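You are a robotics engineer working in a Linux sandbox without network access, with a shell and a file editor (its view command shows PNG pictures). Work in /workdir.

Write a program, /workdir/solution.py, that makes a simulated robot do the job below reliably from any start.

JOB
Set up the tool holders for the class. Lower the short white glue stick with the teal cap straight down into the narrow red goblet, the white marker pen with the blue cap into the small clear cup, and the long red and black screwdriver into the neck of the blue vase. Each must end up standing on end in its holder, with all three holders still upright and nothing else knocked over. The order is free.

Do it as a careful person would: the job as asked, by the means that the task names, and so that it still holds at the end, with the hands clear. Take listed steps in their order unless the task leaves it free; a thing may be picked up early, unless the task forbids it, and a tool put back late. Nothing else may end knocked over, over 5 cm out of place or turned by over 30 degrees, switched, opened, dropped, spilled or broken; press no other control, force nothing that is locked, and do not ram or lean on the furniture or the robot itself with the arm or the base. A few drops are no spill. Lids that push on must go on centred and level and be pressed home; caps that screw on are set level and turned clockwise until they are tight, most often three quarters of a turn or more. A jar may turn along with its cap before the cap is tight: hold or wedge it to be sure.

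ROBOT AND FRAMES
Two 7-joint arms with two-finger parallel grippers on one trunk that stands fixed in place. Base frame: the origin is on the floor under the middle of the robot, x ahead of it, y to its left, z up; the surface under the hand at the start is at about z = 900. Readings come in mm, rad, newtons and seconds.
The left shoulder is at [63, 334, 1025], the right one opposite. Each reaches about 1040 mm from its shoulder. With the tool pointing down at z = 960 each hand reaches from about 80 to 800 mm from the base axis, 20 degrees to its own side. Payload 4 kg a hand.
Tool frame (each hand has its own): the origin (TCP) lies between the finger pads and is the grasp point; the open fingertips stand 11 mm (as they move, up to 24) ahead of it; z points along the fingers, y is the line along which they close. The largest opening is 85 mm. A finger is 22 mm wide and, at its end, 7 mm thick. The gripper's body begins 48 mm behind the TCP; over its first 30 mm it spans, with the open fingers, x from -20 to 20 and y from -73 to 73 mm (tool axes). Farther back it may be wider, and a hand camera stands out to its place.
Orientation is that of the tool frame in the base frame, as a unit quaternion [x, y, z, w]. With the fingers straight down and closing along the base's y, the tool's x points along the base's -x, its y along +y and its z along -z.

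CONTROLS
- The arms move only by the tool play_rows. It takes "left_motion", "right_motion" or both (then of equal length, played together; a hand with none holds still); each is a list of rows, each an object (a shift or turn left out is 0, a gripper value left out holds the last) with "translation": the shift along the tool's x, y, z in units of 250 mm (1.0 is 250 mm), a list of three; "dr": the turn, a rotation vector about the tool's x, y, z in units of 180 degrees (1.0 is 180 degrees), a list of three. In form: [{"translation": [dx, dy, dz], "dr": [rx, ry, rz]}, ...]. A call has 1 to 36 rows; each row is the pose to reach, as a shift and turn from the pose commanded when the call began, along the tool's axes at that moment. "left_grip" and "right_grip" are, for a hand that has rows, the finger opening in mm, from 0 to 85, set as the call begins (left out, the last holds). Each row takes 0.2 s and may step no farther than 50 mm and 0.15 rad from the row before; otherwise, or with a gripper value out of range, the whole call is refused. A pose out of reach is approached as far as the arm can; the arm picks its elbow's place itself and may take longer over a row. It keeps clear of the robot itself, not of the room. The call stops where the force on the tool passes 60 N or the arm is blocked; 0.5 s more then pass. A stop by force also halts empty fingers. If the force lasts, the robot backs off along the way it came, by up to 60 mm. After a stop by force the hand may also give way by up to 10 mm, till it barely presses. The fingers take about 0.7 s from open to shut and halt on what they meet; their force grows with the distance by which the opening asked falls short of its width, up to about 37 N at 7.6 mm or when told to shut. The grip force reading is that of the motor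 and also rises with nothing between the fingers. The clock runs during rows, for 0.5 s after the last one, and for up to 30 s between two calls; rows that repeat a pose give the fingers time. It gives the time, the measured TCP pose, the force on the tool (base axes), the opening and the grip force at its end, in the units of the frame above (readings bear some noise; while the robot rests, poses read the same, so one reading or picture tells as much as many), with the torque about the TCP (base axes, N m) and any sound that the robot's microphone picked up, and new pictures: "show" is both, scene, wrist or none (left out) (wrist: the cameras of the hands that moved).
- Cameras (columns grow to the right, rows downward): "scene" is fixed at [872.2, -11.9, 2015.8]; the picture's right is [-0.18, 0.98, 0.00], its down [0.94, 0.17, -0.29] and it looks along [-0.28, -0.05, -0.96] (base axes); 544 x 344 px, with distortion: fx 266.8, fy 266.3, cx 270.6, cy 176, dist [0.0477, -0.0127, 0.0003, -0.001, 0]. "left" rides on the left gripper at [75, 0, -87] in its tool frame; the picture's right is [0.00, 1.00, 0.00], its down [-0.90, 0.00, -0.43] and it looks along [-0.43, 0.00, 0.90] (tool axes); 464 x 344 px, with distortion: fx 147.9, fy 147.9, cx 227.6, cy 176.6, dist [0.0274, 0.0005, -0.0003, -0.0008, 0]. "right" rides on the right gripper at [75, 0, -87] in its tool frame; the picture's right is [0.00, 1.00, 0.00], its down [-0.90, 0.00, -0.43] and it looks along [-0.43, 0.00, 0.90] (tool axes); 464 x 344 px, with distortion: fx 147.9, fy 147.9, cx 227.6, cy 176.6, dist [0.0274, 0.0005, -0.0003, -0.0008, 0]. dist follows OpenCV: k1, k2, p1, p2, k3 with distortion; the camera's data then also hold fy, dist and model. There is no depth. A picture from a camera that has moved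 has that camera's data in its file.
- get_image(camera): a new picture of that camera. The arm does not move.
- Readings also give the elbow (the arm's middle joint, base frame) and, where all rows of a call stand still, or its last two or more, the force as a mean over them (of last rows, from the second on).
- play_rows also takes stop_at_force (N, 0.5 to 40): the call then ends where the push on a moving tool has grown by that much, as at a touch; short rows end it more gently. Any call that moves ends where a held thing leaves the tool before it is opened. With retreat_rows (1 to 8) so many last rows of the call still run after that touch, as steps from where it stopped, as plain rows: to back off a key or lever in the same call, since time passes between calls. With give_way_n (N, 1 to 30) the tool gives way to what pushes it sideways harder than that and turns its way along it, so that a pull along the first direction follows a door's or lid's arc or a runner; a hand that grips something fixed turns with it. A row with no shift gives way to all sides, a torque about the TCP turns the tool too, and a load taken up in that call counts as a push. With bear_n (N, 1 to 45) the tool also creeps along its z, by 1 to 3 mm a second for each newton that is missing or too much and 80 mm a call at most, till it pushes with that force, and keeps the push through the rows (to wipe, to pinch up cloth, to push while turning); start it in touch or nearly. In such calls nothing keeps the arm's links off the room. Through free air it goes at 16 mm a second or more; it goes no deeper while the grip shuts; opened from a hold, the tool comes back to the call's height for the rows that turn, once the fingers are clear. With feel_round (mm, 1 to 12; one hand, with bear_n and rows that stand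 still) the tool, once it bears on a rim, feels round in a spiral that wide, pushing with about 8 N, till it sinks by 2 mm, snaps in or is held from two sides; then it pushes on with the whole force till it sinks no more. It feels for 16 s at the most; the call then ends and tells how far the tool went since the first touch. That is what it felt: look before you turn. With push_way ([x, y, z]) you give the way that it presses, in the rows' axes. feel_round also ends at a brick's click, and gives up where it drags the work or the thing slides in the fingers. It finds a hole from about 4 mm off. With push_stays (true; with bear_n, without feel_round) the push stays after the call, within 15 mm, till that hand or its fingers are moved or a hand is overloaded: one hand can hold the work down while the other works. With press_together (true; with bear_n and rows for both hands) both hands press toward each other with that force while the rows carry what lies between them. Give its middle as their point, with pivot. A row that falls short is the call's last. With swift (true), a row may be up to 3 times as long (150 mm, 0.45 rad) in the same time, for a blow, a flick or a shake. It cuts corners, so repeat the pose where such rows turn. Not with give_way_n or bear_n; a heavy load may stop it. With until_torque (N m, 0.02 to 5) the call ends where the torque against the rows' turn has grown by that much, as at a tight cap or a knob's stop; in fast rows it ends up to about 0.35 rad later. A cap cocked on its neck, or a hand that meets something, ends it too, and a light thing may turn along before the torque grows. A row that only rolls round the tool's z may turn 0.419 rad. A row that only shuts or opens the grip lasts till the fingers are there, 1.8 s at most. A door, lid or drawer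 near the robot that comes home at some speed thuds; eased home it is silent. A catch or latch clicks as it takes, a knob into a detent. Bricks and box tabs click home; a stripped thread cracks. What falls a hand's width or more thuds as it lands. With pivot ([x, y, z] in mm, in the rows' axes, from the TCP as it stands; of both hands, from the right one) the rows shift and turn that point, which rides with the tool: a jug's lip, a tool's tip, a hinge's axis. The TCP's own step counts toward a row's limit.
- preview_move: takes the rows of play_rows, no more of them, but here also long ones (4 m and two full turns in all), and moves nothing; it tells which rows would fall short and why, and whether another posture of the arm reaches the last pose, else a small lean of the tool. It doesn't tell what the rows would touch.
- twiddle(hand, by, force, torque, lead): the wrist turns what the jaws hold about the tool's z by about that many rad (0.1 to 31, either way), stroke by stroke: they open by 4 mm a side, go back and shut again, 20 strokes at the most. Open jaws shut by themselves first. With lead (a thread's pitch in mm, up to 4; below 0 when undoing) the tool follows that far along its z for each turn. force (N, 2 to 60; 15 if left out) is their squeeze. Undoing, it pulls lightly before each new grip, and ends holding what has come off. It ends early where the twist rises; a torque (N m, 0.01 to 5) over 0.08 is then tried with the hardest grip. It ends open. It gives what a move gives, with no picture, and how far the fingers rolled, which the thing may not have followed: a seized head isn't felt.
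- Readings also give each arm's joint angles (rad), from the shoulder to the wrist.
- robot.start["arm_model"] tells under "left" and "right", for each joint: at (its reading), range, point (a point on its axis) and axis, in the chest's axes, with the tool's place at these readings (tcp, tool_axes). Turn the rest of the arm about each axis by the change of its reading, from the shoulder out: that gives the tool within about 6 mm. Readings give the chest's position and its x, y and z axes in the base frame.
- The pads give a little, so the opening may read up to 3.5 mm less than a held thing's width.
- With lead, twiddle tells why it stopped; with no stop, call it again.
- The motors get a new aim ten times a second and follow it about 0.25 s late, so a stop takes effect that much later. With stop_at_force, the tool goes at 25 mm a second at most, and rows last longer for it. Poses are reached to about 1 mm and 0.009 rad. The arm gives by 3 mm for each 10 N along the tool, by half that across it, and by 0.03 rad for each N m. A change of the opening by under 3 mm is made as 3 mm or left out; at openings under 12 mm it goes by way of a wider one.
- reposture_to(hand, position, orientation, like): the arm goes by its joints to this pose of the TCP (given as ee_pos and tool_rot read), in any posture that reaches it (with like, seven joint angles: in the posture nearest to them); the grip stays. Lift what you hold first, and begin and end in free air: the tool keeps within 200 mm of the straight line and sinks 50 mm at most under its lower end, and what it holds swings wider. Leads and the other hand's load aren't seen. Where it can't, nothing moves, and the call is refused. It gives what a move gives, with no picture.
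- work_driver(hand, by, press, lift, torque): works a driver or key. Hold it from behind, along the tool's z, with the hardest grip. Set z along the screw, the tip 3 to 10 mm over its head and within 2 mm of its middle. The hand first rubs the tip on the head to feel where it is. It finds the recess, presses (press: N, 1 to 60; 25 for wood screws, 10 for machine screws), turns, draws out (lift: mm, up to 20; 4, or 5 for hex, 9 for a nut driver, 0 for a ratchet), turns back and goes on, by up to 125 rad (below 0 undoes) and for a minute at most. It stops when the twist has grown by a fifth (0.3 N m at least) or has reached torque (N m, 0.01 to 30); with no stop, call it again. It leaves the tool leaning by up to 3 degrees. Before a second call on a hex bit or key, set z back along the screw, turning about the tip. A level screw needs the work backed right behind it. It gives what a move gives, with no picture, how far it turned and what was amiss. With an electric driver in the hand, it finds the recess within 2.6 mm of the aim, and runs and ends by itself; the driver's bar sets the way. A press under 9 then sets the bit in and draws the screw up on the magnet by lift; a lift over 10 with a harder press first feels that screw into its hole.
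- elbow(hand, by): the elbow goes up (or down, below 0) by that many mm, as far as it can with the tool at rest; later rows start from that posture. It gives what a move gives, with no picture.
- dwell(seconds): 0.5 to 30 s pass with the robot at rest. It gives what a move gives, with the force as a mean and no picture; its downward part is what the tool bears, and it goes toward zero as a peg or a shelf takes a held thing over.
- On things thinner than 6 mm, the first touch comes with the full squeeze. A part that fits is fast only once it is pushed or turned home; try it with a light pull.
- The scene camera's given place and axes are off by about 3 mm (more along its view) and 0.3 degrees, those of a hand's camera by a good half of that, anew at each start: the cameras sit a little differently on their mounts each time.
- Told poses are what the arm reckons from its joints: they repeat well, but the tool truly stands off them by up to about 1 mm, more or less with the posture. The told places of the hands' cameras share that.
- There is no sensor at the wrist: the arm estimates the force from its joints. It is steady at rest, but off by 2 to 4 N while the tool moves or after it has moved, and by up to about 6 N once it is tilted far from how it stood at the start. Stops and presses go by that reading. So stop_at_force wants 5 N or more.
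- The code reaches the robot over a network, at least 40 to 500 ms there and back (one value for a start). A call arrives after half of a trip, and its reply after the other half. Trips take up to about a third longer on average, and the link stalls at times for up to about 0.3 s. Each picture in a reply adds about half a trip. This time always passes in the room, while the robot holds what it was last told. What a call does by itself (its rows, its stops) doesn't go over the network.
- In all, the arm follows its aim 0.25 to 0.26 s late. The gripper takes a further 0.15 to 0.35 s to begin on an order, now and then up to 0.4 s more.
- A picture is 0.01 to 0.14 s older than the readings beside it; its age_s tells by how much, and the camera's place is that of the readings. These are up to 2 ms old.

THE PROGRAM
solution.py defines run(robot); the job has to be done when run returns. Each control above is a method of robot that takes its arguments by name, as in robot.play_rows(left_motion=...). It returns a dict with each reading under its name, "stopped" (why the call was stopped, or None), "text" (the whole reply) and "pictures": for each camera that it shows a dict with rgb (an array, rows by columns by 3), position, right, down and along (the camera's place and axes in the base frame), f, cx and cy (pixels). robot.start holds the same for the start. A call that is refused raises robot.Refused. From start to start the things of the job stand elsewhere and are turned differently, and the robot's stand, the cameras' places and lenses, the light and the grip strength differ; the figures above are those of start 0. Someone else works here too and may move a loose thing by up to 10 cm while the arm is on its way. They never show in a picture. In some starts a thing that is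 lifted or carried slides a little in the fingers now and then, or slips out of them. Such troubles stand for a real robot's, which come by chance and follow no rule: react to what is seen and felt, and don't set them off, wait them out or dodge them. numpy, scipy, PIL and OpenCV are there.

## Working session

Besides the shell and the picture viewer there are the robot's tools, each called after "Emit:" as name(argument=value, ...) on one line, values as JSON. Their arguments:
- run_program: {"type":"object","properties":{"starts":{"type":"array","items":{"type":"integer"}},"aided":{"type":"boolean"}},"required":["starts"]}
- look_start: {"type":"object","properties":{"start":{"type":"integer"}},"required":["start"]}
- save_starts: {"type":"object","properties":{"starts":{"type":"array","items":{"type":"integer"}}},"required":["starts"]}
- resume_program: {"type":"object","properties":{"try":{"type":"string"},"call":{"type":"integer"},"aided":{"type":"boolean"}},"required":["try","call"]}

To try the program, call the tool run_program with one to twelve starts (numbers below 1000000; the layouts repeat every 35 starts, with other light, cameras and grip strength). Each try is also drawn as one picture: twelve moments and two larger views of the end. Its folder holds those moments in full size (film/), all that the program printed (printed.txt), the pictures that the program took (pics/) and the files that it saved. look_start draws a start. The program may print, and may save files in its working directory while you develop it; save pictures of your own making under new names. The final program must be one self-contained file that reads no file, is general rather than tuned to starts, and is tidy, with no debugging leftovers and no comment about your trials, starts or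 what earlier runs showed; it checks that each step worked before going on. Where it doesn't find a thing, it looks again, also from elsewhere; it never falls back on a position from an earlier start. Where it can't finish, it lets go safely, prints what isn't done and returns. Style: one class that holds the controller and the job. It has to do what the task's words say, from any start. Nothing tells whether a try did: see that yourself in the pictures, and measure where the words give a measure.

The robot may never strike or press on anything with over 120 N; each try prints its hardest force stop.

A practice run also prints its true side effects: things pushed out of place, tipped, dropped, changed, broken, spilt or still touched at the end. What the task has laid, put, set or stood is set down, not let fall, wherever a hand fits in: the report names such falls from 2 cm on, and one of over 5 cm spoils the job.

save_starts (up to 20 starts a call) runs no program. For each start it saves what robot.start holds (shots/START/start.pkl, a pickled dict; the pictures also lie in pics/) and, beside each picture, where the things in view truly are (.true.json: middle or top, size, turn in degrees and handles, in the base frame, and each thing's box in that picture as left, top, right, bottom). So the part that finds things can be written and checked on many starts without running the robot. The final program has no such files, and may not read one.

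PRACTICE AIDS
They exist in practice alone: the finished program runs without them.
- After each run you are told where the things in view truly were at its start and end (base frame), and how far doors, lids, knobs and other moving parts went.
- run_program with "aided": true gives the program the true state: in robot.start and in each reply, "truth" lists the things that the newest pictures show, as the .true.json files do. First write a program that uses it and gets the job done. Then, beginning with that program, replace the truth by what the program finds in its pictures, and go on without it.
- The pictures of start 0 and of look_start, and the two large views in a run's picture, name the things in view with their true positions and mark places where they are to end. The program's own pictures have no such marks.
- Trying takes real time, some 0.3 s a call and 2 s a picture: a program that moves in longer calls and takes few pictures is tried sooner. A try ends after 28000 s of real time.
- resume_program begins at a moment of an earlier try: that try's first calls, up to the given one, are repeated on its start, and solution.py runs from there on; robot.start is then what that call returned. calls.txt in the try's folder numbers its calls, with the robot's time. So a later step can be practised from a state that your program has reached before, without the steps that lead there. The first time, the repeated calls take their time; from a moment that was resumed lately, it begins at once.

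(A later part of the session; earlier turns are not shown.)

View /workdir/view/a.png

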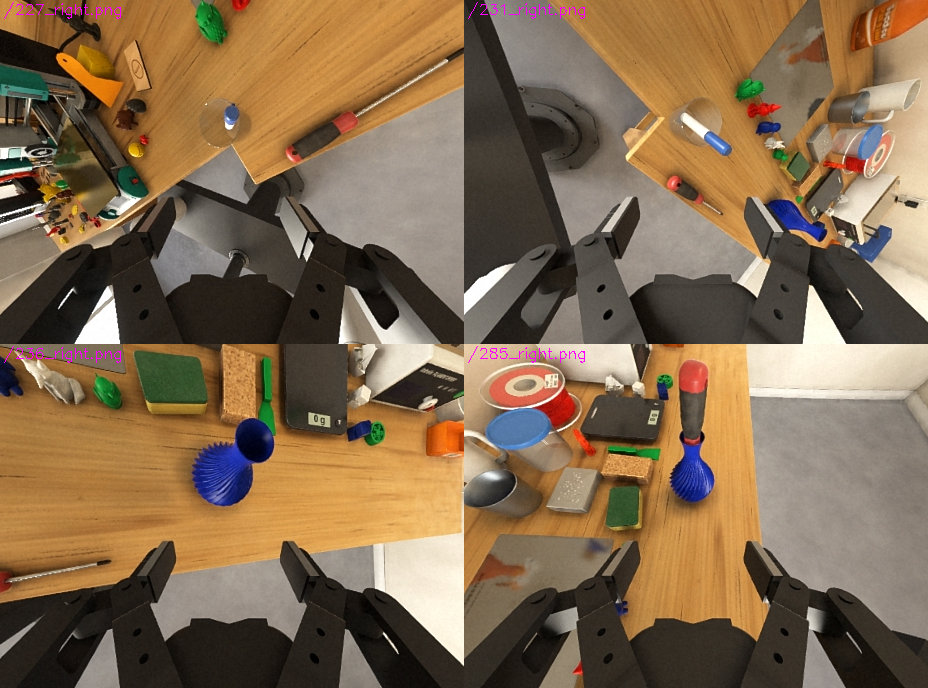

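Emit:
run_program(starts=[1027,1028,1029,1030,1031,1032,1033,1034,1035,1036,1037,1038])

```text
start 1027: the program ran to its end; ended at 420 s after 267 calls; force stops 0; side effects: none; picture: runs/026_start1027/film.png
truly, at the start (base frame, mm): marker pen middle [613.0, -500.0, 909.0], turned -44.0 degrees; rinsing cup middle [372.0, -308.0, 943.0], turned 156.0 degrees; glue stick middle [682.0, -479.0, 948.0], turned -73.0 degrees; faceted goblet middle [856.0, -527.0, 961.0], turned 94.0 degrees; cross screwdriver middle [265.0, -442.0, 915.0], turned -118.0 degrees; fluted vase middle [57.0, -677.0, 977.0], turned 175.0 degrees; gnome figurine middle [365.0, -514.0, 937.0], turned -150.0 degrees; owl figurine middle [401.0, -473.0, 930.0], turned -125.0 degrees; penguin figurine middle [324.0, -551.0, 927.0], turned -115.0 degrees; fox figurine middle [281.0, -592.0, 925.0], turned -145.0 degrees; chick figurine middle [249.0, -631.0, 920.0], turned -105.0 degrees
truly, at the end (base frame, mm): marker pen middle [373.0, -309.0, 972.0], turned 83.0 degrees; rinsing cup middle [372.0, -308.0, 943.0], turned 156.0 degrees; glue stick middle [858.0, -528.0, 989.0], turned -91.0 degrees; faceted goblet middle [857.0, -528.0, 961.0], turned 94.0 degrees; cross screwdriver middle [54.0, -675.0, 1034.0], turned 132.0 degrees; fluted vase middle [56.0, -677.0, 977.0], turned 176.0 degrees; gnome figurine middle [365.0, -514.0, 937.0], turned -150.0 degrees; owl figurine middle [401.0, -473.0, 930.0], turned -125.0 degrees; penguin figurine middle [324.0, -551.0, 927.0], turned -115.0 degrees; fox figurine middle [281.0, -592.0, 925.0], turned -145.0 degrees; chick figurine middle [249.0, -631.0, 920.0], turned -105.0 degrees
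truly, parts that move: print button slides from 0 (shut) to 2 (open) mm: -0 at the start, -0 to -0 on the way, -0 at the end; print bed slides from 0 (shut) to 210 (open) mm: 0 at the start, 0 to 0 on the way, 0 at the end; model dial turns from -45 (shut) to 45 (open) degrees: 0 at the start, 0 to 0 on the way, 0 at the end; large printer heat button slides from 0 (shut) to 2 (open) mm: -0 at the start, -0 to -0 on the way, -0 at the end; large printer power switch slides from 0 (shut) to 9 (open) mm: 0 at the start, 0 to 0 on the way, 0 at the end; print head slides from -110 (shut) to 115 (open) mm: 0 at the start, 0 to 0 on the way, 0 at the end; kitchen scale tare button slides from 0 (shut) to 2 (open) mm: -0 at the start, -0 to -0 on the way, -0 at the end
Setback: something has been moved

start 1028: the program ran to its end; ended at 355 s after 224 calls; force stops 0; side effects: none; picture: runs/026_start1028/film.png
truly, at the start (base frame, mm): marker pen middle [643.0, 9.0, 909.0], turned 167.0 degrees; rinsing cup middle [508.0, 106.0, 943.0], turned -156.0 degrees; glue stick middle [743.0, -45.0, 948.0], turned 65.0 degrees; faceted goblet middle [883.0, 19.0, 961.0], turned 145.0 degrees; cross screwdriver middle [460.0, -110.0, 915.0], turned 0.0 degrees; fluted vase middle [403.0, -207.0, 977.0], turned 76.0 degrees; large printer power switch middle [520.0, 317.0, 926.0], slid to 0.0 (shut 0.0, open 9.0); cracked printed ball middle [588.0, 245.0, 917.0], turned 109.0 degrees; small toad figurine middle [597.0, 206.0, 909.0], turned 26.0 degrees; gnome figurine middle [622.0, -155.0, 937.0], turned -105.0 degrees; penguin figurine middle [619.0, -211.0, 927.0], turned -70.0 degrees; owl figurine middle [618.0, -101.0, 930.0], turned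 -80.0 degrees; fox figurine middle [617.0, -271.0, 925.0], turned -100.0 degrees
truly, at the end (base frame, mm): marker pen middle [507.0, 105.0, 972.0], turned 160.0 degrees; rinsing cup middle [508.0, 106.0, 943.0], turned -156.0 degrees; glue stick middle [883.0, 20.0, 989.0], turned 102.0 degrees; faceted goblet middle [883.0, 19.0, 961.0], turned 145.0 degrees; cross screwdriver middle [400.0, -209.0, 1034.0], turned -144.0 degrees; fluted vase middle [403.0, -207.0, 977.0], turned 76.0 degrees; large printer heat button middle [482.0, 381.0, 924.0], slid to -0.0 (shut 0.0, open 2.0); large printer power switch middle [520.0, 317.0, 926.0], slid to 0.0 (shut 0.0, open 9.0); model dial middle [490.0, 526.0, 936.0], turned to 0.0 degrees (shut -45.0, open 45.0)
truly, parts that move: large printer power switch slides from 0 (shut) to 9 (open) mm: 0 at the start, 0 to 0 on the way, 0 at the end; model dial turns from -45 (shut) to 45 (open) degrees: 0 at the start, 0 to 0 on the way, 0 at the end; print bed slides from 0 (shut) to 210 (open) mm: 0 at the start, 0 to 0 on the way, 0 at the end; large printer heat button slides from 0 (shut) to 2 (open) mm: -0 at the start, -0 to -0 on the way, -0 at the end; print button slides from 0 (shut) to 2 (open) mm: -0 at the start, -0 to -0 on the way, -0 at the end; small spray bottle trigger turns from 0 (shut) to 20 (open) degrees: -0 at the start, -0 to -0 on the way, -0 at the end

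start 1029: the program ran to its end; ended at 515 s after 305 calls; force stops 0; side effects: none; picture: runs/026_start1029/film.png
truly, at the start (base frame, mm): marker pen middle [374.0, -57.0, 909.0], turned -8.0 degrees; rinsing cup middle [489.0, 129.0, 943.0], turned 79.0 degrees; glue stick middle [502.0, -38.0, 948.0], turned 11.0 degrees; faceted goblet middle [944.0, 22.0, 961.0], turned 84.0 degrees; cross screwdriver middle [378.0, -144.0, 915.0], turned 2.0 degrees; fluted vase middle [441.0, -533.0, 977.0], turned 96.0 degrees; gnome figurine middle [572.0, -155.0, 937.0], turned -105.0 degrees; small toad figurine middle [547.0, 206.0, 909.0], turned 26.0 degrees; cracked printed ball middle [538.0, 245.0, 917.0], turned 109.0 degrees; large printer power switch middle [470.0, 317.0, 926.0], slid to 0.0 (shut 0.0, open 9.0); penguin figurine middle [569.0, -211.0, 927.0], turned -70.0 degrees; owl figurine middle [568.0, -101.0, 930.0], turned -80.0 degrees; cracked beehive figurine middle [610.0, 150.0, 922.0], turned 52.0 degrees; fox figurine middle [567.0, -271.0, 925.0], turned -100.0 degrees; toad figurine middle [614.0, 217.0, 920.0], turned -105.0 degrees; chick figurine middle [572.0, -320.0, 920.0], turned -60.0 degrees
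truly, at the end (base frame, mm): marker pen middle [491.0, 128.0, 972.0], turned 23.0 degrees; rinsing cup middle [489.0, 129.0, 943.0], turned 79.0 degrees; glue stick middle [944.0, 22.0, 989.0], turned 38.0 degrees; faceted goblet middle [944.0, 22.0, 961.0], turned 84.0 degrees; cross screwdriver middle [440.0, -536.0, 1036.0], turned -52.0 degrees; fluted vase middle [441.0, -533.0, 977.0], turned 96.0 degrees; large printer heat button middle [432.0, 381.0, 924.0], slid to -0.0 (shut 0.0, open 2.0); large printer power switch middle [470.0, 317.0, 926.0], slid to 0.0 (shut 0.0, open 9.0); model dial middle [440.0, 526.0, 936.0], turned to 0.0 degrees (shut -45.0, open 45.0); gold build plate middle [574.0, 443.0, 982.0], turned -90.0 degrees; print bed middle [575.0, 443.0, 975.0], slid to 0.0 (shut 0.0, open 210.0); cracked printed ball middle [538.0, 245.0, 917.0], turned 109.0 degrees
truly, parts that move: large printer power switch slides from 0 (shut) to 9 (open) mm: 0 at the start, 0 to 0 on the way, 0 at the end; large printer heat button slides from 0 (shut) to 2 (open) mm: -0 at the start, -0 to -0 on the way, -0 at the end; model dial turns from -45 (shut) to 45 (open) degrees: 0 at the start, 0 to 0 on the way, 0 at the end; print bed slides from 0 (shut) to 210 (open) mm: 0 at the start, 0 to 0 on the way, 0 at the end; print button slides from 0 (shut) to 2 (open) mm: -0 at the start, -0 to -0 on the way, -0 at the end; small spray bottle trigger turns from 0 (shut) to 20 (open) degrees: -0 at the start, -0 to -0 on the way, -0 at the end; kitchen scale tare button slides from 0 (shut) to 2 (open) mm: -0 at the start, -0 to -0 on the way, -0 at the end
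Setback: the screwdriver slipped out of the fingers
Setback: the screwdriver slipped out of the fingers

start 1030: the program ran to its end; ended at 626 s after 408 calls; force stops 0; side effects: none; picture: runs/026_start1030/film.png
truly, at the start (base frame, mm): marker pen middle [637.0, -20.0, 909.0], turned -27.0 degrees; rinsing cup middle [501.0, 54.0, 943.0], turned -51.0 degrees; glue stick middle [602.0, 68.0, 948.0], turned 173.0 degrees; faceted goblet middle [967.0, 49.0, 961.0], turned 0.0 degrees; cross screwdriver middle [411.0, -104.0, 915.0], turned -45.0 degrees; fluted vase middle [445.0, -414.0, 977.0], turned 8.0 degrees; gnome figurine middle [622.0, -155.0, 937.0], turned -105.0 degrees; owl figurine middle [618.0, -101.0, 930.0], turned -80.0 degrees; penguin figurine middle [619.0, -211.0, 927.0], turned -70.0 degrees; large printer power switch middle [520.0, 317.0, 926.0], slid to 0.0 (shut 0.0, open 9.0); cracked printed ball middle [588.0, 245.0, 917.0], turned 109.0 degrees; fox figurine middle [617.0, -271.0, 925.0], turned -100.0 degrees; small toad figurine middle [597.0, 206.0, 909.0], turned 26.0 degrees
truly, at the end (base frame, mm): marker pen middle [511.0, -14.0, 972.0], turned -140.0 degrees; rinsing cup middle [510.0, -16.0, 943.0], turned -52.0 degrees; glue stick middle [968.0, 47.0, 989.0], turned -111.0 degrees; faceted goblet middle [967.0, 49.0, 961.0], turned 0.0 degrees; cross screwdriver middle [464.0, -427.0, 1034.0], turned 171.0 degrees; fluted vase middle [467.0, -429.0, 977.0], turned 9.0 degrees; large printer heat button middle [482.0, 381.0, 924.0], slid to -0.0 (shut 0.0, open 2.0); large printer power switch middle [520.0, 317.0, 926.0], slid to 0.0 (shut 0.0, open 9.0); model dial middle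 [490.0, 526.0, 936.0], turned to 0.0 degrees (shut -45.0, open 45.0)
truly, parts that move: large printer power switch slides from 0 (shut) to 9 (open) mm: 0 at the start, 0 to 0 on the way, 0 at the end; large printer heat button slides from 0 (shut) to 2 (open) mm: -0 at the start, -0 to -0 on the way, -0 at the end; model dial turns from -45 (shut) to 45 (open) degrees: 0 at the start, 0 to 0 on the way, 0 at the end; print bed slides from 0 (shut) to 210 (open) mm: 0 at the start, 0 to 0 on the way, 0 at the end; print button slides from 0 (shut) to 2 (open) mm: -0 at the start, -0 to -0 on the way, -0 at the end; small spray bottle trigger turns from 0 (shut) to 20 (open) degrees: -0 at the start, -0 to -0 on the way, -0 at the end
Setback: the marker can't be brought to its place as it is held
Setback: the marker can't be brought to its place as it is held

start 1031: the program ran to its end; ended at 540 s after 329 calls; force stops 0; side effects: goblet was pushed out of place; picture: runs/026_start1031/film.png
truly, at the start (base frame, mm): marker pen middle [389.0, -78.0, 909.0], turned -100.0 degrees; rinsing cup middle [492.0, 129.0, 943.0], turned -81.0 degrees; glue stick middle [711.0, -58.0, 948.0], turned 97.0 degrees; faceted goblet middle [922.0, 160.0, 961.0], turned 33.0 degrees; cross screwdriver middle [313.0, -109.0, 915.0], turned 87.0 degrees; fluted vase middle [355.0, -490.0, 977.0], turned 25.0 degrees; small toad figurine middle [547.0, 206.0, 909.0], turned 26.0 degrees; cracked printed ball middle [538.0, 245.0, 917.0], turned 109.0 degrees; large printer power switch middle [470.0, 317.0, 926.0], slid to 0.0 (shut 0.0, open 9.0); gnome figurine middle [572.0, -155.0, 937.0], turned -105.0 degrees; cracked beehive figurine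 middle [610.0, 150.0, 922.0], turned 52.0 degrees; penguin figurine middle [569.0, -211.0, 927.0], turned -70.0 degrees; fox figurine middle [567.0, -271.0, 925.0], turned -100.0 degrees; owl figurine middle [568.0, -101.0, 930.0], turned -80.0 degrees; toad figurine middle [614.0, 217.0, 920.0], turned -105.0 degrees; large printer heat button middle [432.0, 381.0, 924.0], slid to -0.0 (shut 0.0, open 2.0)
truly, at the end (base frame, mm): marker pen middle [492.0, 128.0, 972.0], turned 72.0 degrees; rinsing cup middle [492.0, 129.0, 943.0], turned -81.0 degrees; glue stick middle [923.0, 157.0, 989.0], turned 117.0 degrees; faceted goblet middle [923.0, 158.0, 961.0], turned 6.0 degrees; cross screwdriver middle [352.0, -487.0, 1035.0], turned 138.0 degrees; fluted vase middle [355.0, -490.0, 977.0], turned 25.0 degrees; large printer power switch middle [470.0, 317.0, 926.0], slid to 0.0 (shut 0.0, open 9.0); gold build plate middle [574.0, 443.0, 982.0], turned -90.0 degrees; print bed middle [575.0, 443.0, 975.0], slid to 0.0 (shut 0.0, open 210.0); cracked printed ball middle [538.0, 245.0, 917.0], turned 109.0 degrees
truly, parts that move: large printer power switch slides from 0 (shut) to 9 (open) mm: 0 at the start, 0 to 0 on the way, 0 at the end; large printer heat button slides from 0 (shut) to 2 (open) mm: -0 at the start, -0 to -0 on the way, -0 at the end; model dial turns from -45 (shut) to 45 (open) degrees: 0 at the start, 0 to 0 on the way, 0 at the end; print bed slides from 0 (shut) to 210 (open) mm: 0 at the start, 0 to 0 on the way, 0 at the end; print button slides from 0 (shut) to 2 (open) mm: -0 at the start, -0 to -0 on the way, -0 at the end; print head slides from -110 (shut) to 115 (open) mm: 0 at the start, 0 to 0 on the way, 0 at the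 end; small spray bottle trigger turns from 0 (shut) to 20 (open) degrees: -0 at the start, -0 to -0 on the way, -0 at the end

start 1032: the program ran to its end; ended at 479 s after 243 calls; force stops 0; side effects: none; picture: runs/026_start1032/film.png
truly, at the start (base frame, mm): marker pen middle [423.0, 134.0, 909.0], turned -91.0 degrees; rinsing cup middle [461.0, -9.0, 943.0], turned 112.0 degrees; glue stick middle [869.0, -137.0, 948.0], turned 91.0 degrees; faceted goblet middle [784.0, 47.0, 961.0], turned -160.0 degrees; cross screwdriver middle [397.0, -283.0, 915.0], turned 116.0 degrees; fluted vase middle [416.0, -516.0, 977.0], turned -10.0 degrees; gnome figurine middle [572.0, -155.0, 937.0], turned -105.0 degrees; small toad figurine middle [547.0, 206.0, 909.0], turned 26.0 degrees; penguin figurine middle [569.0, -211.0, 927.0], turned -70.0 degrees; owl figurine middle [568.0, -101.0, 930.0], turned -80.0 degrees; cracked printed ball middle [538.0, 245.0, 917.0], turned 109.0 degrees; cracked beehive figurine middle [610.0, 150.0, 922.0], turned 52.0 degrees; fox figurine middle [567.0, -271.0, 925.0], turned -100.0 degrees; large printer power switch middle [470.0, 317.0, 926.0], slid to 0.0 (shut 0.0, open 9.0); chick figurine middle [572.0, -320.0, 920.0], turned -60.0 degrees; toad figurine middle [614.0, 217.0, 920.0], turned -105.0 degrees
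truly, at the end (base frame, mm): marker pen middle [459.0, -7.0, 972.0], turned 34.0 degrees; rinsing cup middle [461.0, -9.0, 943.0], turned 112.0 degrees; glue stick middle [784.0, 48.0, 989.0], turned 116.0 degrees; faceted goblet middle [784.0, 47.0, 961.0], turned -160.0 degrees; cross screwdriver middle [414.0, -513.0, 1034.0], turned 122.0 degrees; fluted vase middle [416.0, -516.0, 977.0], turned -11.0 degrees; large printer heat button middle [432.0, 381.0, 924.0], slid to -0.0 (shut 0.0, open 2.0); large printer power switch middle [470.0, 317.0, 926.0], slid to 0.0 (shut 0.0, open 9.0); gold build plate middle [574.0, 443.0, 982.0], turned -90.0 degrees; print bed middle [575.0, 443.0, 975.0], slid to 0.0 (shut 0.0, open 210.0); cracked printed ball middle [538.0, 245.0, 917.0], turned 109.0 degrees
truly, parts that move: large printer power switch slides from 0 (shut) to 9 (open) mm: 0 at the start, 0 to 0 on the way, 0 at the end; large printer heat button slides from 0 (shut) to 2 (open) mm: -0 at the start, -0 to -0 on the way, -0 at the end; model dial turns from -45 (shut) to 45 (open) degrees: 0 at the start, 0 to 0 on the way, 0 at the end; print bed slides from 0 (shut) to 210 (open) mm: 0 at the start, 0 to 0 on the way, 0 at the end; print button slides from 0 (shut) to 2 (open) mm: -0 at the start, -0 to -0 on the way, -0 at the end; print head slides from -110 (shut) to 115 (open) mm: 0 at the start, 0 to 0 on the way, 0 at the end; small spray bottle trigger turns from 0 (shut) to 20 (open) degrees: -0 at the start, -0 to -0 on the way, -0 at the end; kitchen scale tare button slides from 0 (shut) to 2 (open) mm: -0 at the start, -0 to -0 on the way, -0 at the end

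start 1033: the program ran to its end; ended at 447 s after 276 calls; force stops 0; side effects: goblet was pushed out of place; picture: runs/026_start1033/film.png
truly, at the start (base frame, mm): marker pen middle [493.0, 31.0, 909.0], turned 98.0 degrees; rinsing cup middle [654.0, -16.0, 943.0], turned 157.0 degrees; glue stick middle [845.0, 45.0, 948.0], turned -102.0 degrees; faceted goblet middle [701.0, 28.0, 929.0], turned 66.0 degrees; cross screwdriver middle [423.0, -137.0, 915.0], turned -14.0 degrees; fluted vase middle [490.0, -283.0, 977.0], turned -143.0 degrees; large printer power switch middle [520.0, 317.0, 926.0], slid to 0.0 (shut 0.0, open 9.0); cracked printed ball middle [588.0, 245.0, 917.0], turned 109.0 degrees; small toad figurine middle [597.0, 206.0, 909.0], turned 26.0 degrees; gnome figurine middle [622.0, -155.0, 937.0], turned -105.0 degrees; penguin figurine middle [619.0, -211.0, 927.0], turned -70.0 degrees; owl figurine middle [618.0, -101.0, 930.0], turned -80.0 degrees; fox figurine middle [617.0, -271.0, 925.0], turned -100.0 degrees
truly, at the end (base frame, mm): marker pen middle [651.0, -14.0, 972.0], turned 13.0 degrees; rinsing cup middle [654.0, -16.0, 943.0], turned 157.0 degrees; glue stick middle [677.0, 59.0, 989.0], turned -82.0 degrees; faceted goblet middle [676.0, 59.0, 961.0], turned -5.0 degrees; cross screwdriver middle [487.0, -286.0, 1036.0], turned -147.0 degrees; fluted vase middle [490.0, -283.0, 977.0], turned -143.0 degrees; large printer heat button middle [482.0, 381.0, 924.0], slid to -0.0 (shut 0.0, open 2.0); large printer power switch middle [520.0, 317.0, 926.0], slid to 0.0 (shut 0.0, open 9.0); model dial middle [490.0, 526.0, 936.0], turned to 0.0 degrees (shut -45.0, open 45.0)
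truly, parts that move: large printer power switch slides from 0 (shut) to 9 (open) mm: 0 at the start, 0 to 0 on the way, 0 at the end; model dial turns from -45 (shut) to 45 (open) degrees: 0 at the start, 0 to 0 on the way, 0 at the end; print bed slides from 0 (shut) to 210 (open) mm: 0 at the start, 0 to 0 on the way, 0 at the end; large printer heat button slides from 0 (shut) to 2 (open) mm: -0 at the start, -0 to -0 on the way, -0 at the end; print button slides from 0 (shut) to 2 (open) mm: -0 at the start, -0 to -0 on the way, -0 at the end

start 1034: the program ran to its end; ended at 400 s after 233 calls; force stops 0; side effects: none; picture: runs/026_start1034/film.png
truly, at the start (base frame, mm): marker pen middle [569.0, -4.0, 909.0], turned -6.0 degrees; rinsing cup middle [443.0, -17.0, 943.0], turned 11.0 degrees; glue stick middle [886.0, -133.0, 948.0], turned 143.0 degrees; faceted goblet middle [842.0, 45.0, 961.0], turned -177.0 degrees; cross screwdriver middle [419.0, -146.0, 915.0], turned 1.0 degrees; fluted vase middle [442.0, -236.0, 977.0], turned 89.0 degrees; large printer power switch middle [470.0, 317.0, 926.0], slid to 0.0 (shut 0.0, open 9.0); small toad figurine middle [547.0, 206.0, 909.0], turned 26.0 degrees; cracked printed ball middle [538.0, 245.0, 917.0], turned 109.0 degrees; gnome figurine middle [572.0, -155.0, 937.0], turned -105.0 degrees; penguin figurine middle [569.0, -211.0, 927.0], turned -70.0 degrees; owl figurine middle [568.0, -101.0, 930.0], turned -80.0 degrees; cracked beehive figurine middle [610.0, 150.0, 922.0], turned 52.0 degrees; fox figurine middle [567.0, -271.0, 925.0], turned -100.0 degrees; large printer heat button middle [432.0, 381.0, 924.0], slid to -0.0 (shut 0.0, open 2.0);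 toad figurine middle [614.0, 217.0, 920.0], turned -105.0 degrees
truly, at the end (base frame, mm): marker pen middle [441.0, -17.0, 972.0], turned -48.0 degrees; rinsing cup middle [443.0, -17.0, 943.0], turned 11.0 degrees; glue stick middle [844.0, 44.0, 989.0], turned 151.0 degrees; faceted goblet middle [842.0, 45.0, 961.0], turned -177.0 degrees; cross screwdriver middle [438.0, -233.0, 1036.0], turned 101.0 degrees; fluted vase middle [439.0, -237.0, 977.0], turned 88.0 degrees; model dial middle [440.0, 526.0, 936.0], turned to 0.0 degrees (shut -45.0, open 45.0); gold build plate middle [574.0, 443.0, 982.0], turned -90.0 degrees; print bed middle [575.0, 443.0, 975.0], slid to 0.0 (shut 0.0, open 210.0); cracked printed ball middle [538.0, 245.0, 917.0], turned 109.0 degrees
truly, parts that move: large printer power switch slides from 0 (shut) to 9 (open) mm: 0 at the start, 0 to 0 on the way, 0 at the end; large printer heat button slides from 0 (shut) to 2 (open) mm: -0 at the start, -0 to -0 on the way, -0 at the end; model dial turns from -45 (shut) to 45 (open) degrees: 0 at the start, 0 to 0 on the way, 0 at the end; print bed slides from 0 (shut) to 210 (open) mm: 0 at the start, 0 to 0 on the way, 0 at the end; print button slides from 0 (shut) to 2 (open) mm: -0 at the start, -0 to -0 on the way, -0 at the end; small spray bottle trigger turns from 0 (shut) to 20 (open) degrees: -0 at the start, -0 to -0 on the way, -0 at the end

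start 1035: the program ran to its end; ended at 411 s after 241 calls; force stops 0; side effects: none; picture: runs/026_start1035/film.png
truly, at the start (base frame, mm): marker pen middle [609.0, -24.0, 909.0], turned -17.0 degrees; rinsing cup middle [396.0, 50.0, 943.0], turned 137.0 degrees; glue stick middle [618.0, -94.0, 948.0], turned 17.0 degrees; faceted goblet middle [872.0, 63.0, 961.0], turned 108.0 degrees; cross screwdriver middle [312.0, -208.0, 915.0], turned 32.0 degrees; fluted vase middle [357.0, -390.0, 977.0], turned 60.0 degrees; cracked printed ball middle [488.0, 195.0, 917.0], turned 109.0 degrees; small toad figurine middle [497.0, 156.0, 909.0], turned 26.0 degrees; large printer power switch middle [420.0, 267.0, 926.0], slid to 0.0 (shut 0.0, open 9.0); cracked beehive figurine middle [560.0, 100.0, 922.0], turned 52.0 degrees; print button middle [382.0, 303.0, 924.0], slid to -0.0 (shut 0.0, open 2.0); gnome figurine middle [522.0, -205.0, 937.0], turned -105.0 degrees; toad figurine middle [564.0, 167.0, 920.0], turned -105.0 degrees; penguin figurine middle [519.0, -261.0, 927.0], turned -70.0 degrees; owl figurine middle [518.0, -151.0, 930.0], turned -80.0 degrees; yellow filament strand middle [642.0, 376.0, 1249.0]
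truly, at the end (base frame, mm): marker pen middle [395.0, 51.0, 972.0], turned -23.0 degrees; rinsing cup middle [396.0, 50.0, 943.0], turned 137.0 degrees; glue stick middle [872.0, 64.0, 989.0], turned 78.0 degrees; faceted goblet middle [872.0, 63.0, 961.0], turned 108.0 degrees; cross screwdriver middle [357.0, -386.0, 1034.0], turned 87.0 degrees; fluted vase middle [357.0, -390.0, 977.0], turned 59.0 degrees; large printer heat button middle [382.0, 331.0, 924.0], slid to -0.0 (shut 0.0, open 2.0); model dial middle [390.0, 476.0, 936.0], turned to 0.0 degrees (shut -45.0, open 45.0); large printer power switch middle [420.0, 267.0, 926.0], slid to 0.0 (shut 0.0, open 9.0); gold build plate middle [524.0, 393.0, 982.0], turned -90.0 degrees; print bed middle [525.0, 393.0, 975.0], slid to 0.0 (shut 0.0, open 210.0); fox figurine middle [517.0, -321.0, 925.0], turned -100.0 degrees; chick figurine middle [522.0, -370.0, 920.0], turned -60.0 degrees; yellow filament strand middle [642.0, 376.0, 1249.0]; penguin figurine middle [519.0, -261.0, 927.0], turned -70.0 degrees; cracked printed ball middle [488.0, 195.0, 917.0], turned 109.0 degrees
truly, parts that move: large printer power switch slides from 0 (shut) to 9 (open) mm: 0 at the start, 0 to 0 on the way, 0 at the end; print button slides from 0 (shut) to 2 (open) mm: -0 at the start, -0 to -0 on the way, -0 at the end; large printer heat button slides from 0 (shut) to 2 (open) mm: -0 at the start, -0 to -0 on the way, -0 at the end; print bed slides from 0 (shut) to 210 (open) mm: 0 at the start, 0 to 0 on the way, 0 at the end; model dial turns from -45 (shut) to 45 (open) degrees: 0 at the start, 0 to 0 on the way, 0 at the end; print head slides from -110 (shut) to 115 (open) mm: 0 at the start, 0 to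 0 on the way, 0 at the end; small spray bottle trigger turns from 0 (shut) to 20 (open) degrees: -0 at the start, -0 to -0 on the way, -0 at the end

start 1036: the program ran to its end; ended at 343 s after 232 calls; force stops 0; side effects: none; picture: runs/026_start1036/film.png
truly, at the start (base frame, mm): marker pen middle [741.0, 9.0, 909.0], turned 2.0 degrees; rinsing cup middle [469.0, 5.0, 943.0], turned 94.0 degrees; glue stick middle [765.0, 72.0, 948.0], turned -1.0 degrees; faceted goblet middle [916.0, -98.0, 961.0], turned 112.0 degrees; cross screwdriver middle [384.0, -145.0, 915.0], turned -32.0 degrees; fluted vase middle [402.0, -492.0, 977.0], turned -170.0 degrees; gnome figurine middle [572.0, -155.0, 937.0], turned -105.0 degrees; small toad figurine middle [547.0, 206.0, 909.0], turned 26.0 degrees; cracked printed ball middle [538.0, 245.0, 917.0], turned 109.0 degrees; large printer power switch middle [470.0, 317.0, 926.0], slid to 0.0 (shut 0.0, open 9.0); penguin figurine middle [569.0, -211.0, 927.0], turned -70.0 degrees; owl figurine middle [568.0, -101.0, 930.0], turned -80.0 degrees; cracked beehive figurine middle [610.0, 150.0, 922.0], turned 52.0 degrees; fox figurine middle [567.0, -271.0, 925.0], turned -100.0 degrees; toad figurine middle [614.0, 217.0, 920.0], turned -105.0 degrees; chick figurine middle [572.0, -320.0, 920.0], turned -60.0 degrees
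truly, at the end (base frame, mm): marker pen middle [468.0, 5.0, 972.0], turned 108.0 degrees; rinsing cup middle [469.0, 5.0, 943.0], turned 94.0 degrees; glue stick middle [917.0, -98.0, 989.0], turned -6.0 degrees; faceted goblet middle [916.0, -98.0, 961.0], turned 112.0 degrees; cross screwdriver middle [398.0, -493.0, 1036.0], turned -159.0 degrees; fluted vase middle [402.0, -492.0, 977.0], turned -170.0 degrees; large printer heat button middle [432.0, 381.0, 924.0], slid to -0.0 (shut 0.0, open 2.0); large printer power switch middle [470.0, 317.0, 926.0], slid to 0.0 (shut 0.0, open 9.0); model dial middle [440.0, 526.0, 936.0], turned to 0.0 degrees (shut -45.0, open 45.0); gold build plate middle [574.0, 443.0, 982.0], turned -90.0 degrees; print bed middle [575.0, 443.0, 975.0], slid to 0.0 (shut 0.0, open 210.0); cracked printed ball middle [538.0, 245.0, 917.0], turned 109.0 degrees
truly, parts that move: large printer power switch slides from 0 (shut) to 9 (open) mm: 0 at the start, 0 to 0 on the way, 0 at the end; large printer heat button slides from 0 (shut) to 2 (open) mm: -0 at the start, -0 to -0 on the way, -0 at the end; model dial turns from -45 (shut) to 45 (open) degrees: 0 at the start, 0 to 0 on the way, 0 at the end; print bed slides from 0 (shut) to 210 (open) mm: 0 at the start, 0 to 0 on the way, 0 at the end; print button slides from 0 (shut) to 2 (open) mm: -0 at the start, -0 to -0 on the way, -0 at the end; small spray bottle trigger turns from 0 (shut) to 20 (open) degrees: -0 at the start, -0 to -0 on the way, -0 at the end; kitchen scale tare button slides from 0 (shut) to 2 (open) mm: -0 at the start, -0 to -0 on the way, -0 at the end

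start 1037: the program ran to its end; ended at 845 s after 452 calls; force stops 0; side effects: none; picture: runs/026_start1037/film.png
truly, at the start (base frame, mm): marker pen middle [466.0, 173.0, 909.0], turned -26.0 degrees; rinsing cup middle [465.0, 26.0, 943.0], turned -2.0 degrees; glue stick middle [657.0, 43.0, 948.0], turned -137.0 degrees; faceted goblet middle [914.0, 131.0, 961.0], turned -61.0 degrees; cross screwdriver middle [410.0, -60.0, 915.0], turned 0.0 degrees; fluted vase middle [407.0, -176.0, 977.0], turned -137.0 degrees; gnome figurine middle [572.0, -105.0, 937.0], turned -105.0 degrees; owl figurine middle [568.0, -51.0, 930.0], turned -80.0 degrees; penguin figurine middle [569.0, -161.0, 927.0], turned -70.0 degrees; large printer power switch middle [470.0, 367.0, 926.0], slid to 0.0 (shut 0.0, open 9.0); fox figurine middle [567.0, -221.0, 925.0], turned -100.0 degrees; cracked printed ball middle [538.0, 295.0, 917.0], turned 109.0 degrees; small toad figurine middle [547.0, 256.0, 909.0], turned 26.0 degrees; large printer heat button middle [432.0, 431.0, 924.0], slid to -0.0 (shut 0.0, open 2.0); chick figurine middle [572.0, -270.0, 920.0], turned -60.0 degrees; cracked beehive figurine middle [610.0, 200.0, 922.0], turned 52.0 degrees
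truly, at the end (base frame, mm): marker pen middle [464.0, 26.0, 972.0], turned 46.0 degrees; rinsing cup middle [465.0, 26.0, 943.0], turned -2.0 degrees; glue stick middle [914.0, 129.0, 989.0], turned -120.0 degrees; faceted goblet middle [914.0, 131.0, 961.0], turned -61.0 degrees; cross screwdriver middle [405.0, -173.0, 1036.0], turned 119.0 degrees; fluted vase middle [407.0, -176.0, 977.0], turned -137.0 degrees; cracked printed ball middle [538.0, 295.0, 917.0], turned 109.0 degrees; gold build plate middle [574.0, 493.0, 982.0], turned -90.0 degrees
truly, parts that move: large printer power switch slides from 0 (shut) to 9 (open) mm: 0 at the start, 0 to 0 on the way, 0 at the end; large printer heat button slides from 0 (shut) to 2 (open) mm: -0 at the start, -0 to -0 on the way, -0 at the end; model dial turns from -45 (shut) to 45 (open) degrees: 0 at the start, 0 to 0 on the way, 0 at the end; print bed slides from 0 (shut) to 210 (open) mm: 0 at the start, 0 to 0 on the way, 0 at the end; print button slides from 0 (shut) to 2 (open) mm: -0 at the start, -0 to -0 on the way, -0 at the end; print head slides from -110 (shut) to 115 (open) mm: 0 at the start, 0 to 0 on the way, 0 at the end; small spray bottle trigger turns from 0 (shut) to 20 (open) degrees: -0 at the start, -0 to -0 on the way, -0 at the end
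Setback: the glue stick slipped out of the fingers
Setback: the glue stick slipped out of the fingers
Setback: the glue stick slipped out of the fingers
Setback: the screwdriver slipped out of the fingers

start 1038: the program ran to its end; ended at 397 s after 225 calls; force stops 0; side effects: none; picture: runs/026_start1038/film.png
truly, at the start (base frame, mm): marker pen middle [485.0, -79.0, 909.0], turned -167.0 degrees; rinsing cup middle [451.0, 34.0, 943.0], turned -64.0 degrees; glue stick middle [739.0, -22.0, 948.0], turned -94.0 degrees; faceted goblet middle [921.0, -32.0, 961.0], turned -116.0 degrees; cross screwdriver middle [445.0, -253.0, 915.0], turned 129.0 degrees; fluted vase middle [415.0, -421.0, 977.0], turned 167.0 degrees; small toad figurine middle [547.0, 156.0, 909.0], turned 26.0 degrees; cracked printed ball middle [538.0, 195.0, 917.0], turned 109.0 degrees; large printer power switch middle [470.0, 267.0, 926.0], slid to 0.0 (shut 0.0, open 9.0); cracked beehive figurine middle [610.0, 101.0, 922.0], turned 52.0 degrees; gnome figurine middle [572.0, -205.0, 937.0], turned -105.0 degrees; owl figurine middle [568.0, -151.0, 930.0], turned -80.0 degrees; penguin figurine middle [569.0, -261.0, 927.0], turned -70.0 degrees; toad figurine middle [614.0, 167.0, 920.0], turned -105.0 degrees; fox figurine middle [567.0, -321.0, 925.0], turned -100.0 degrees; large printer heat button middle [432.0, 331.0, 924.0], slid to -0.0 (shut 0.0, open 2.0)
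truly, at the end (base frame, mm): marker pen middle [450.0, 37.0, 972.0], turned 126.0 degrees; rinsing cup middle [451.0, 34.0, 943.0], turned -64.0 degrees; glue stick middle [921.0, -31.0, 989.0], turned -108.0 degrees; faceted goblet middle [921.0, -32.0, 961.0], turned -116.0 degrees; cross screwdriver middle [414.0, -417.0, 1036.0], turned 111.0 degrees; fluted vase middle [415.0, -421.0, 977.0], turned 167.0 degrees; large printer heat button middle [432.0, 331.0, 924.0], slid to -0.0 (shut 0.0, open 2.0); model dial middle [440.0, 476.0, 936.0], turned to 0.0 degrees (shut -45.0, open 45.0); large printer power switch middle [470.0, 267.0, 926.0], slid to 0.0 (shut 0.0, open 9.0); gold build plate middle [574.0, 393.0, 982.0], turned -90.0 degrees; print bed middle [575.0, 393.0, 975.0], slid to 0.0 (shut 0.0, open 210.0)
truly, parts that move: large printer power switch slides from 0 (shut) to 9 (open) mm: 0 at the start, 0 to 0 on the way, 0 at the end; large printer heat button slides from 0 (shut) to 2 (open) mm: -0 at the start, -0 to -0 on the way, -0 at the end; print bed slides from 0 (shut) to 210 (open) mm: 0 at the start, 0 to 0 on the way, 0 at the end; model dial turns from -45 (shut) to 45 (open) degrees: 0 at the start, 0 to 0 on the way, 0 at the end; print head slides from -110 (shut) to 115 (open) mm: 0 at the start, 0 to 0 on the way, 0 at the end; print button slides from 0 (shut) to 2 (open) mm: -0 at the start, -0 to -0 on the way, -0 at the end; small spray bottle trigger turns from 0 (shut) to 20 (open) degrees: -0 at the start, -0 to -0 on the way, -0 at the end
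```

```bash
cd /workdir && md5sum solution.py && wc solution.py
```

```text
336d5aedef4272b53396ca55e6572a86  solution.py
 1512  9848 79843 solution.py
```

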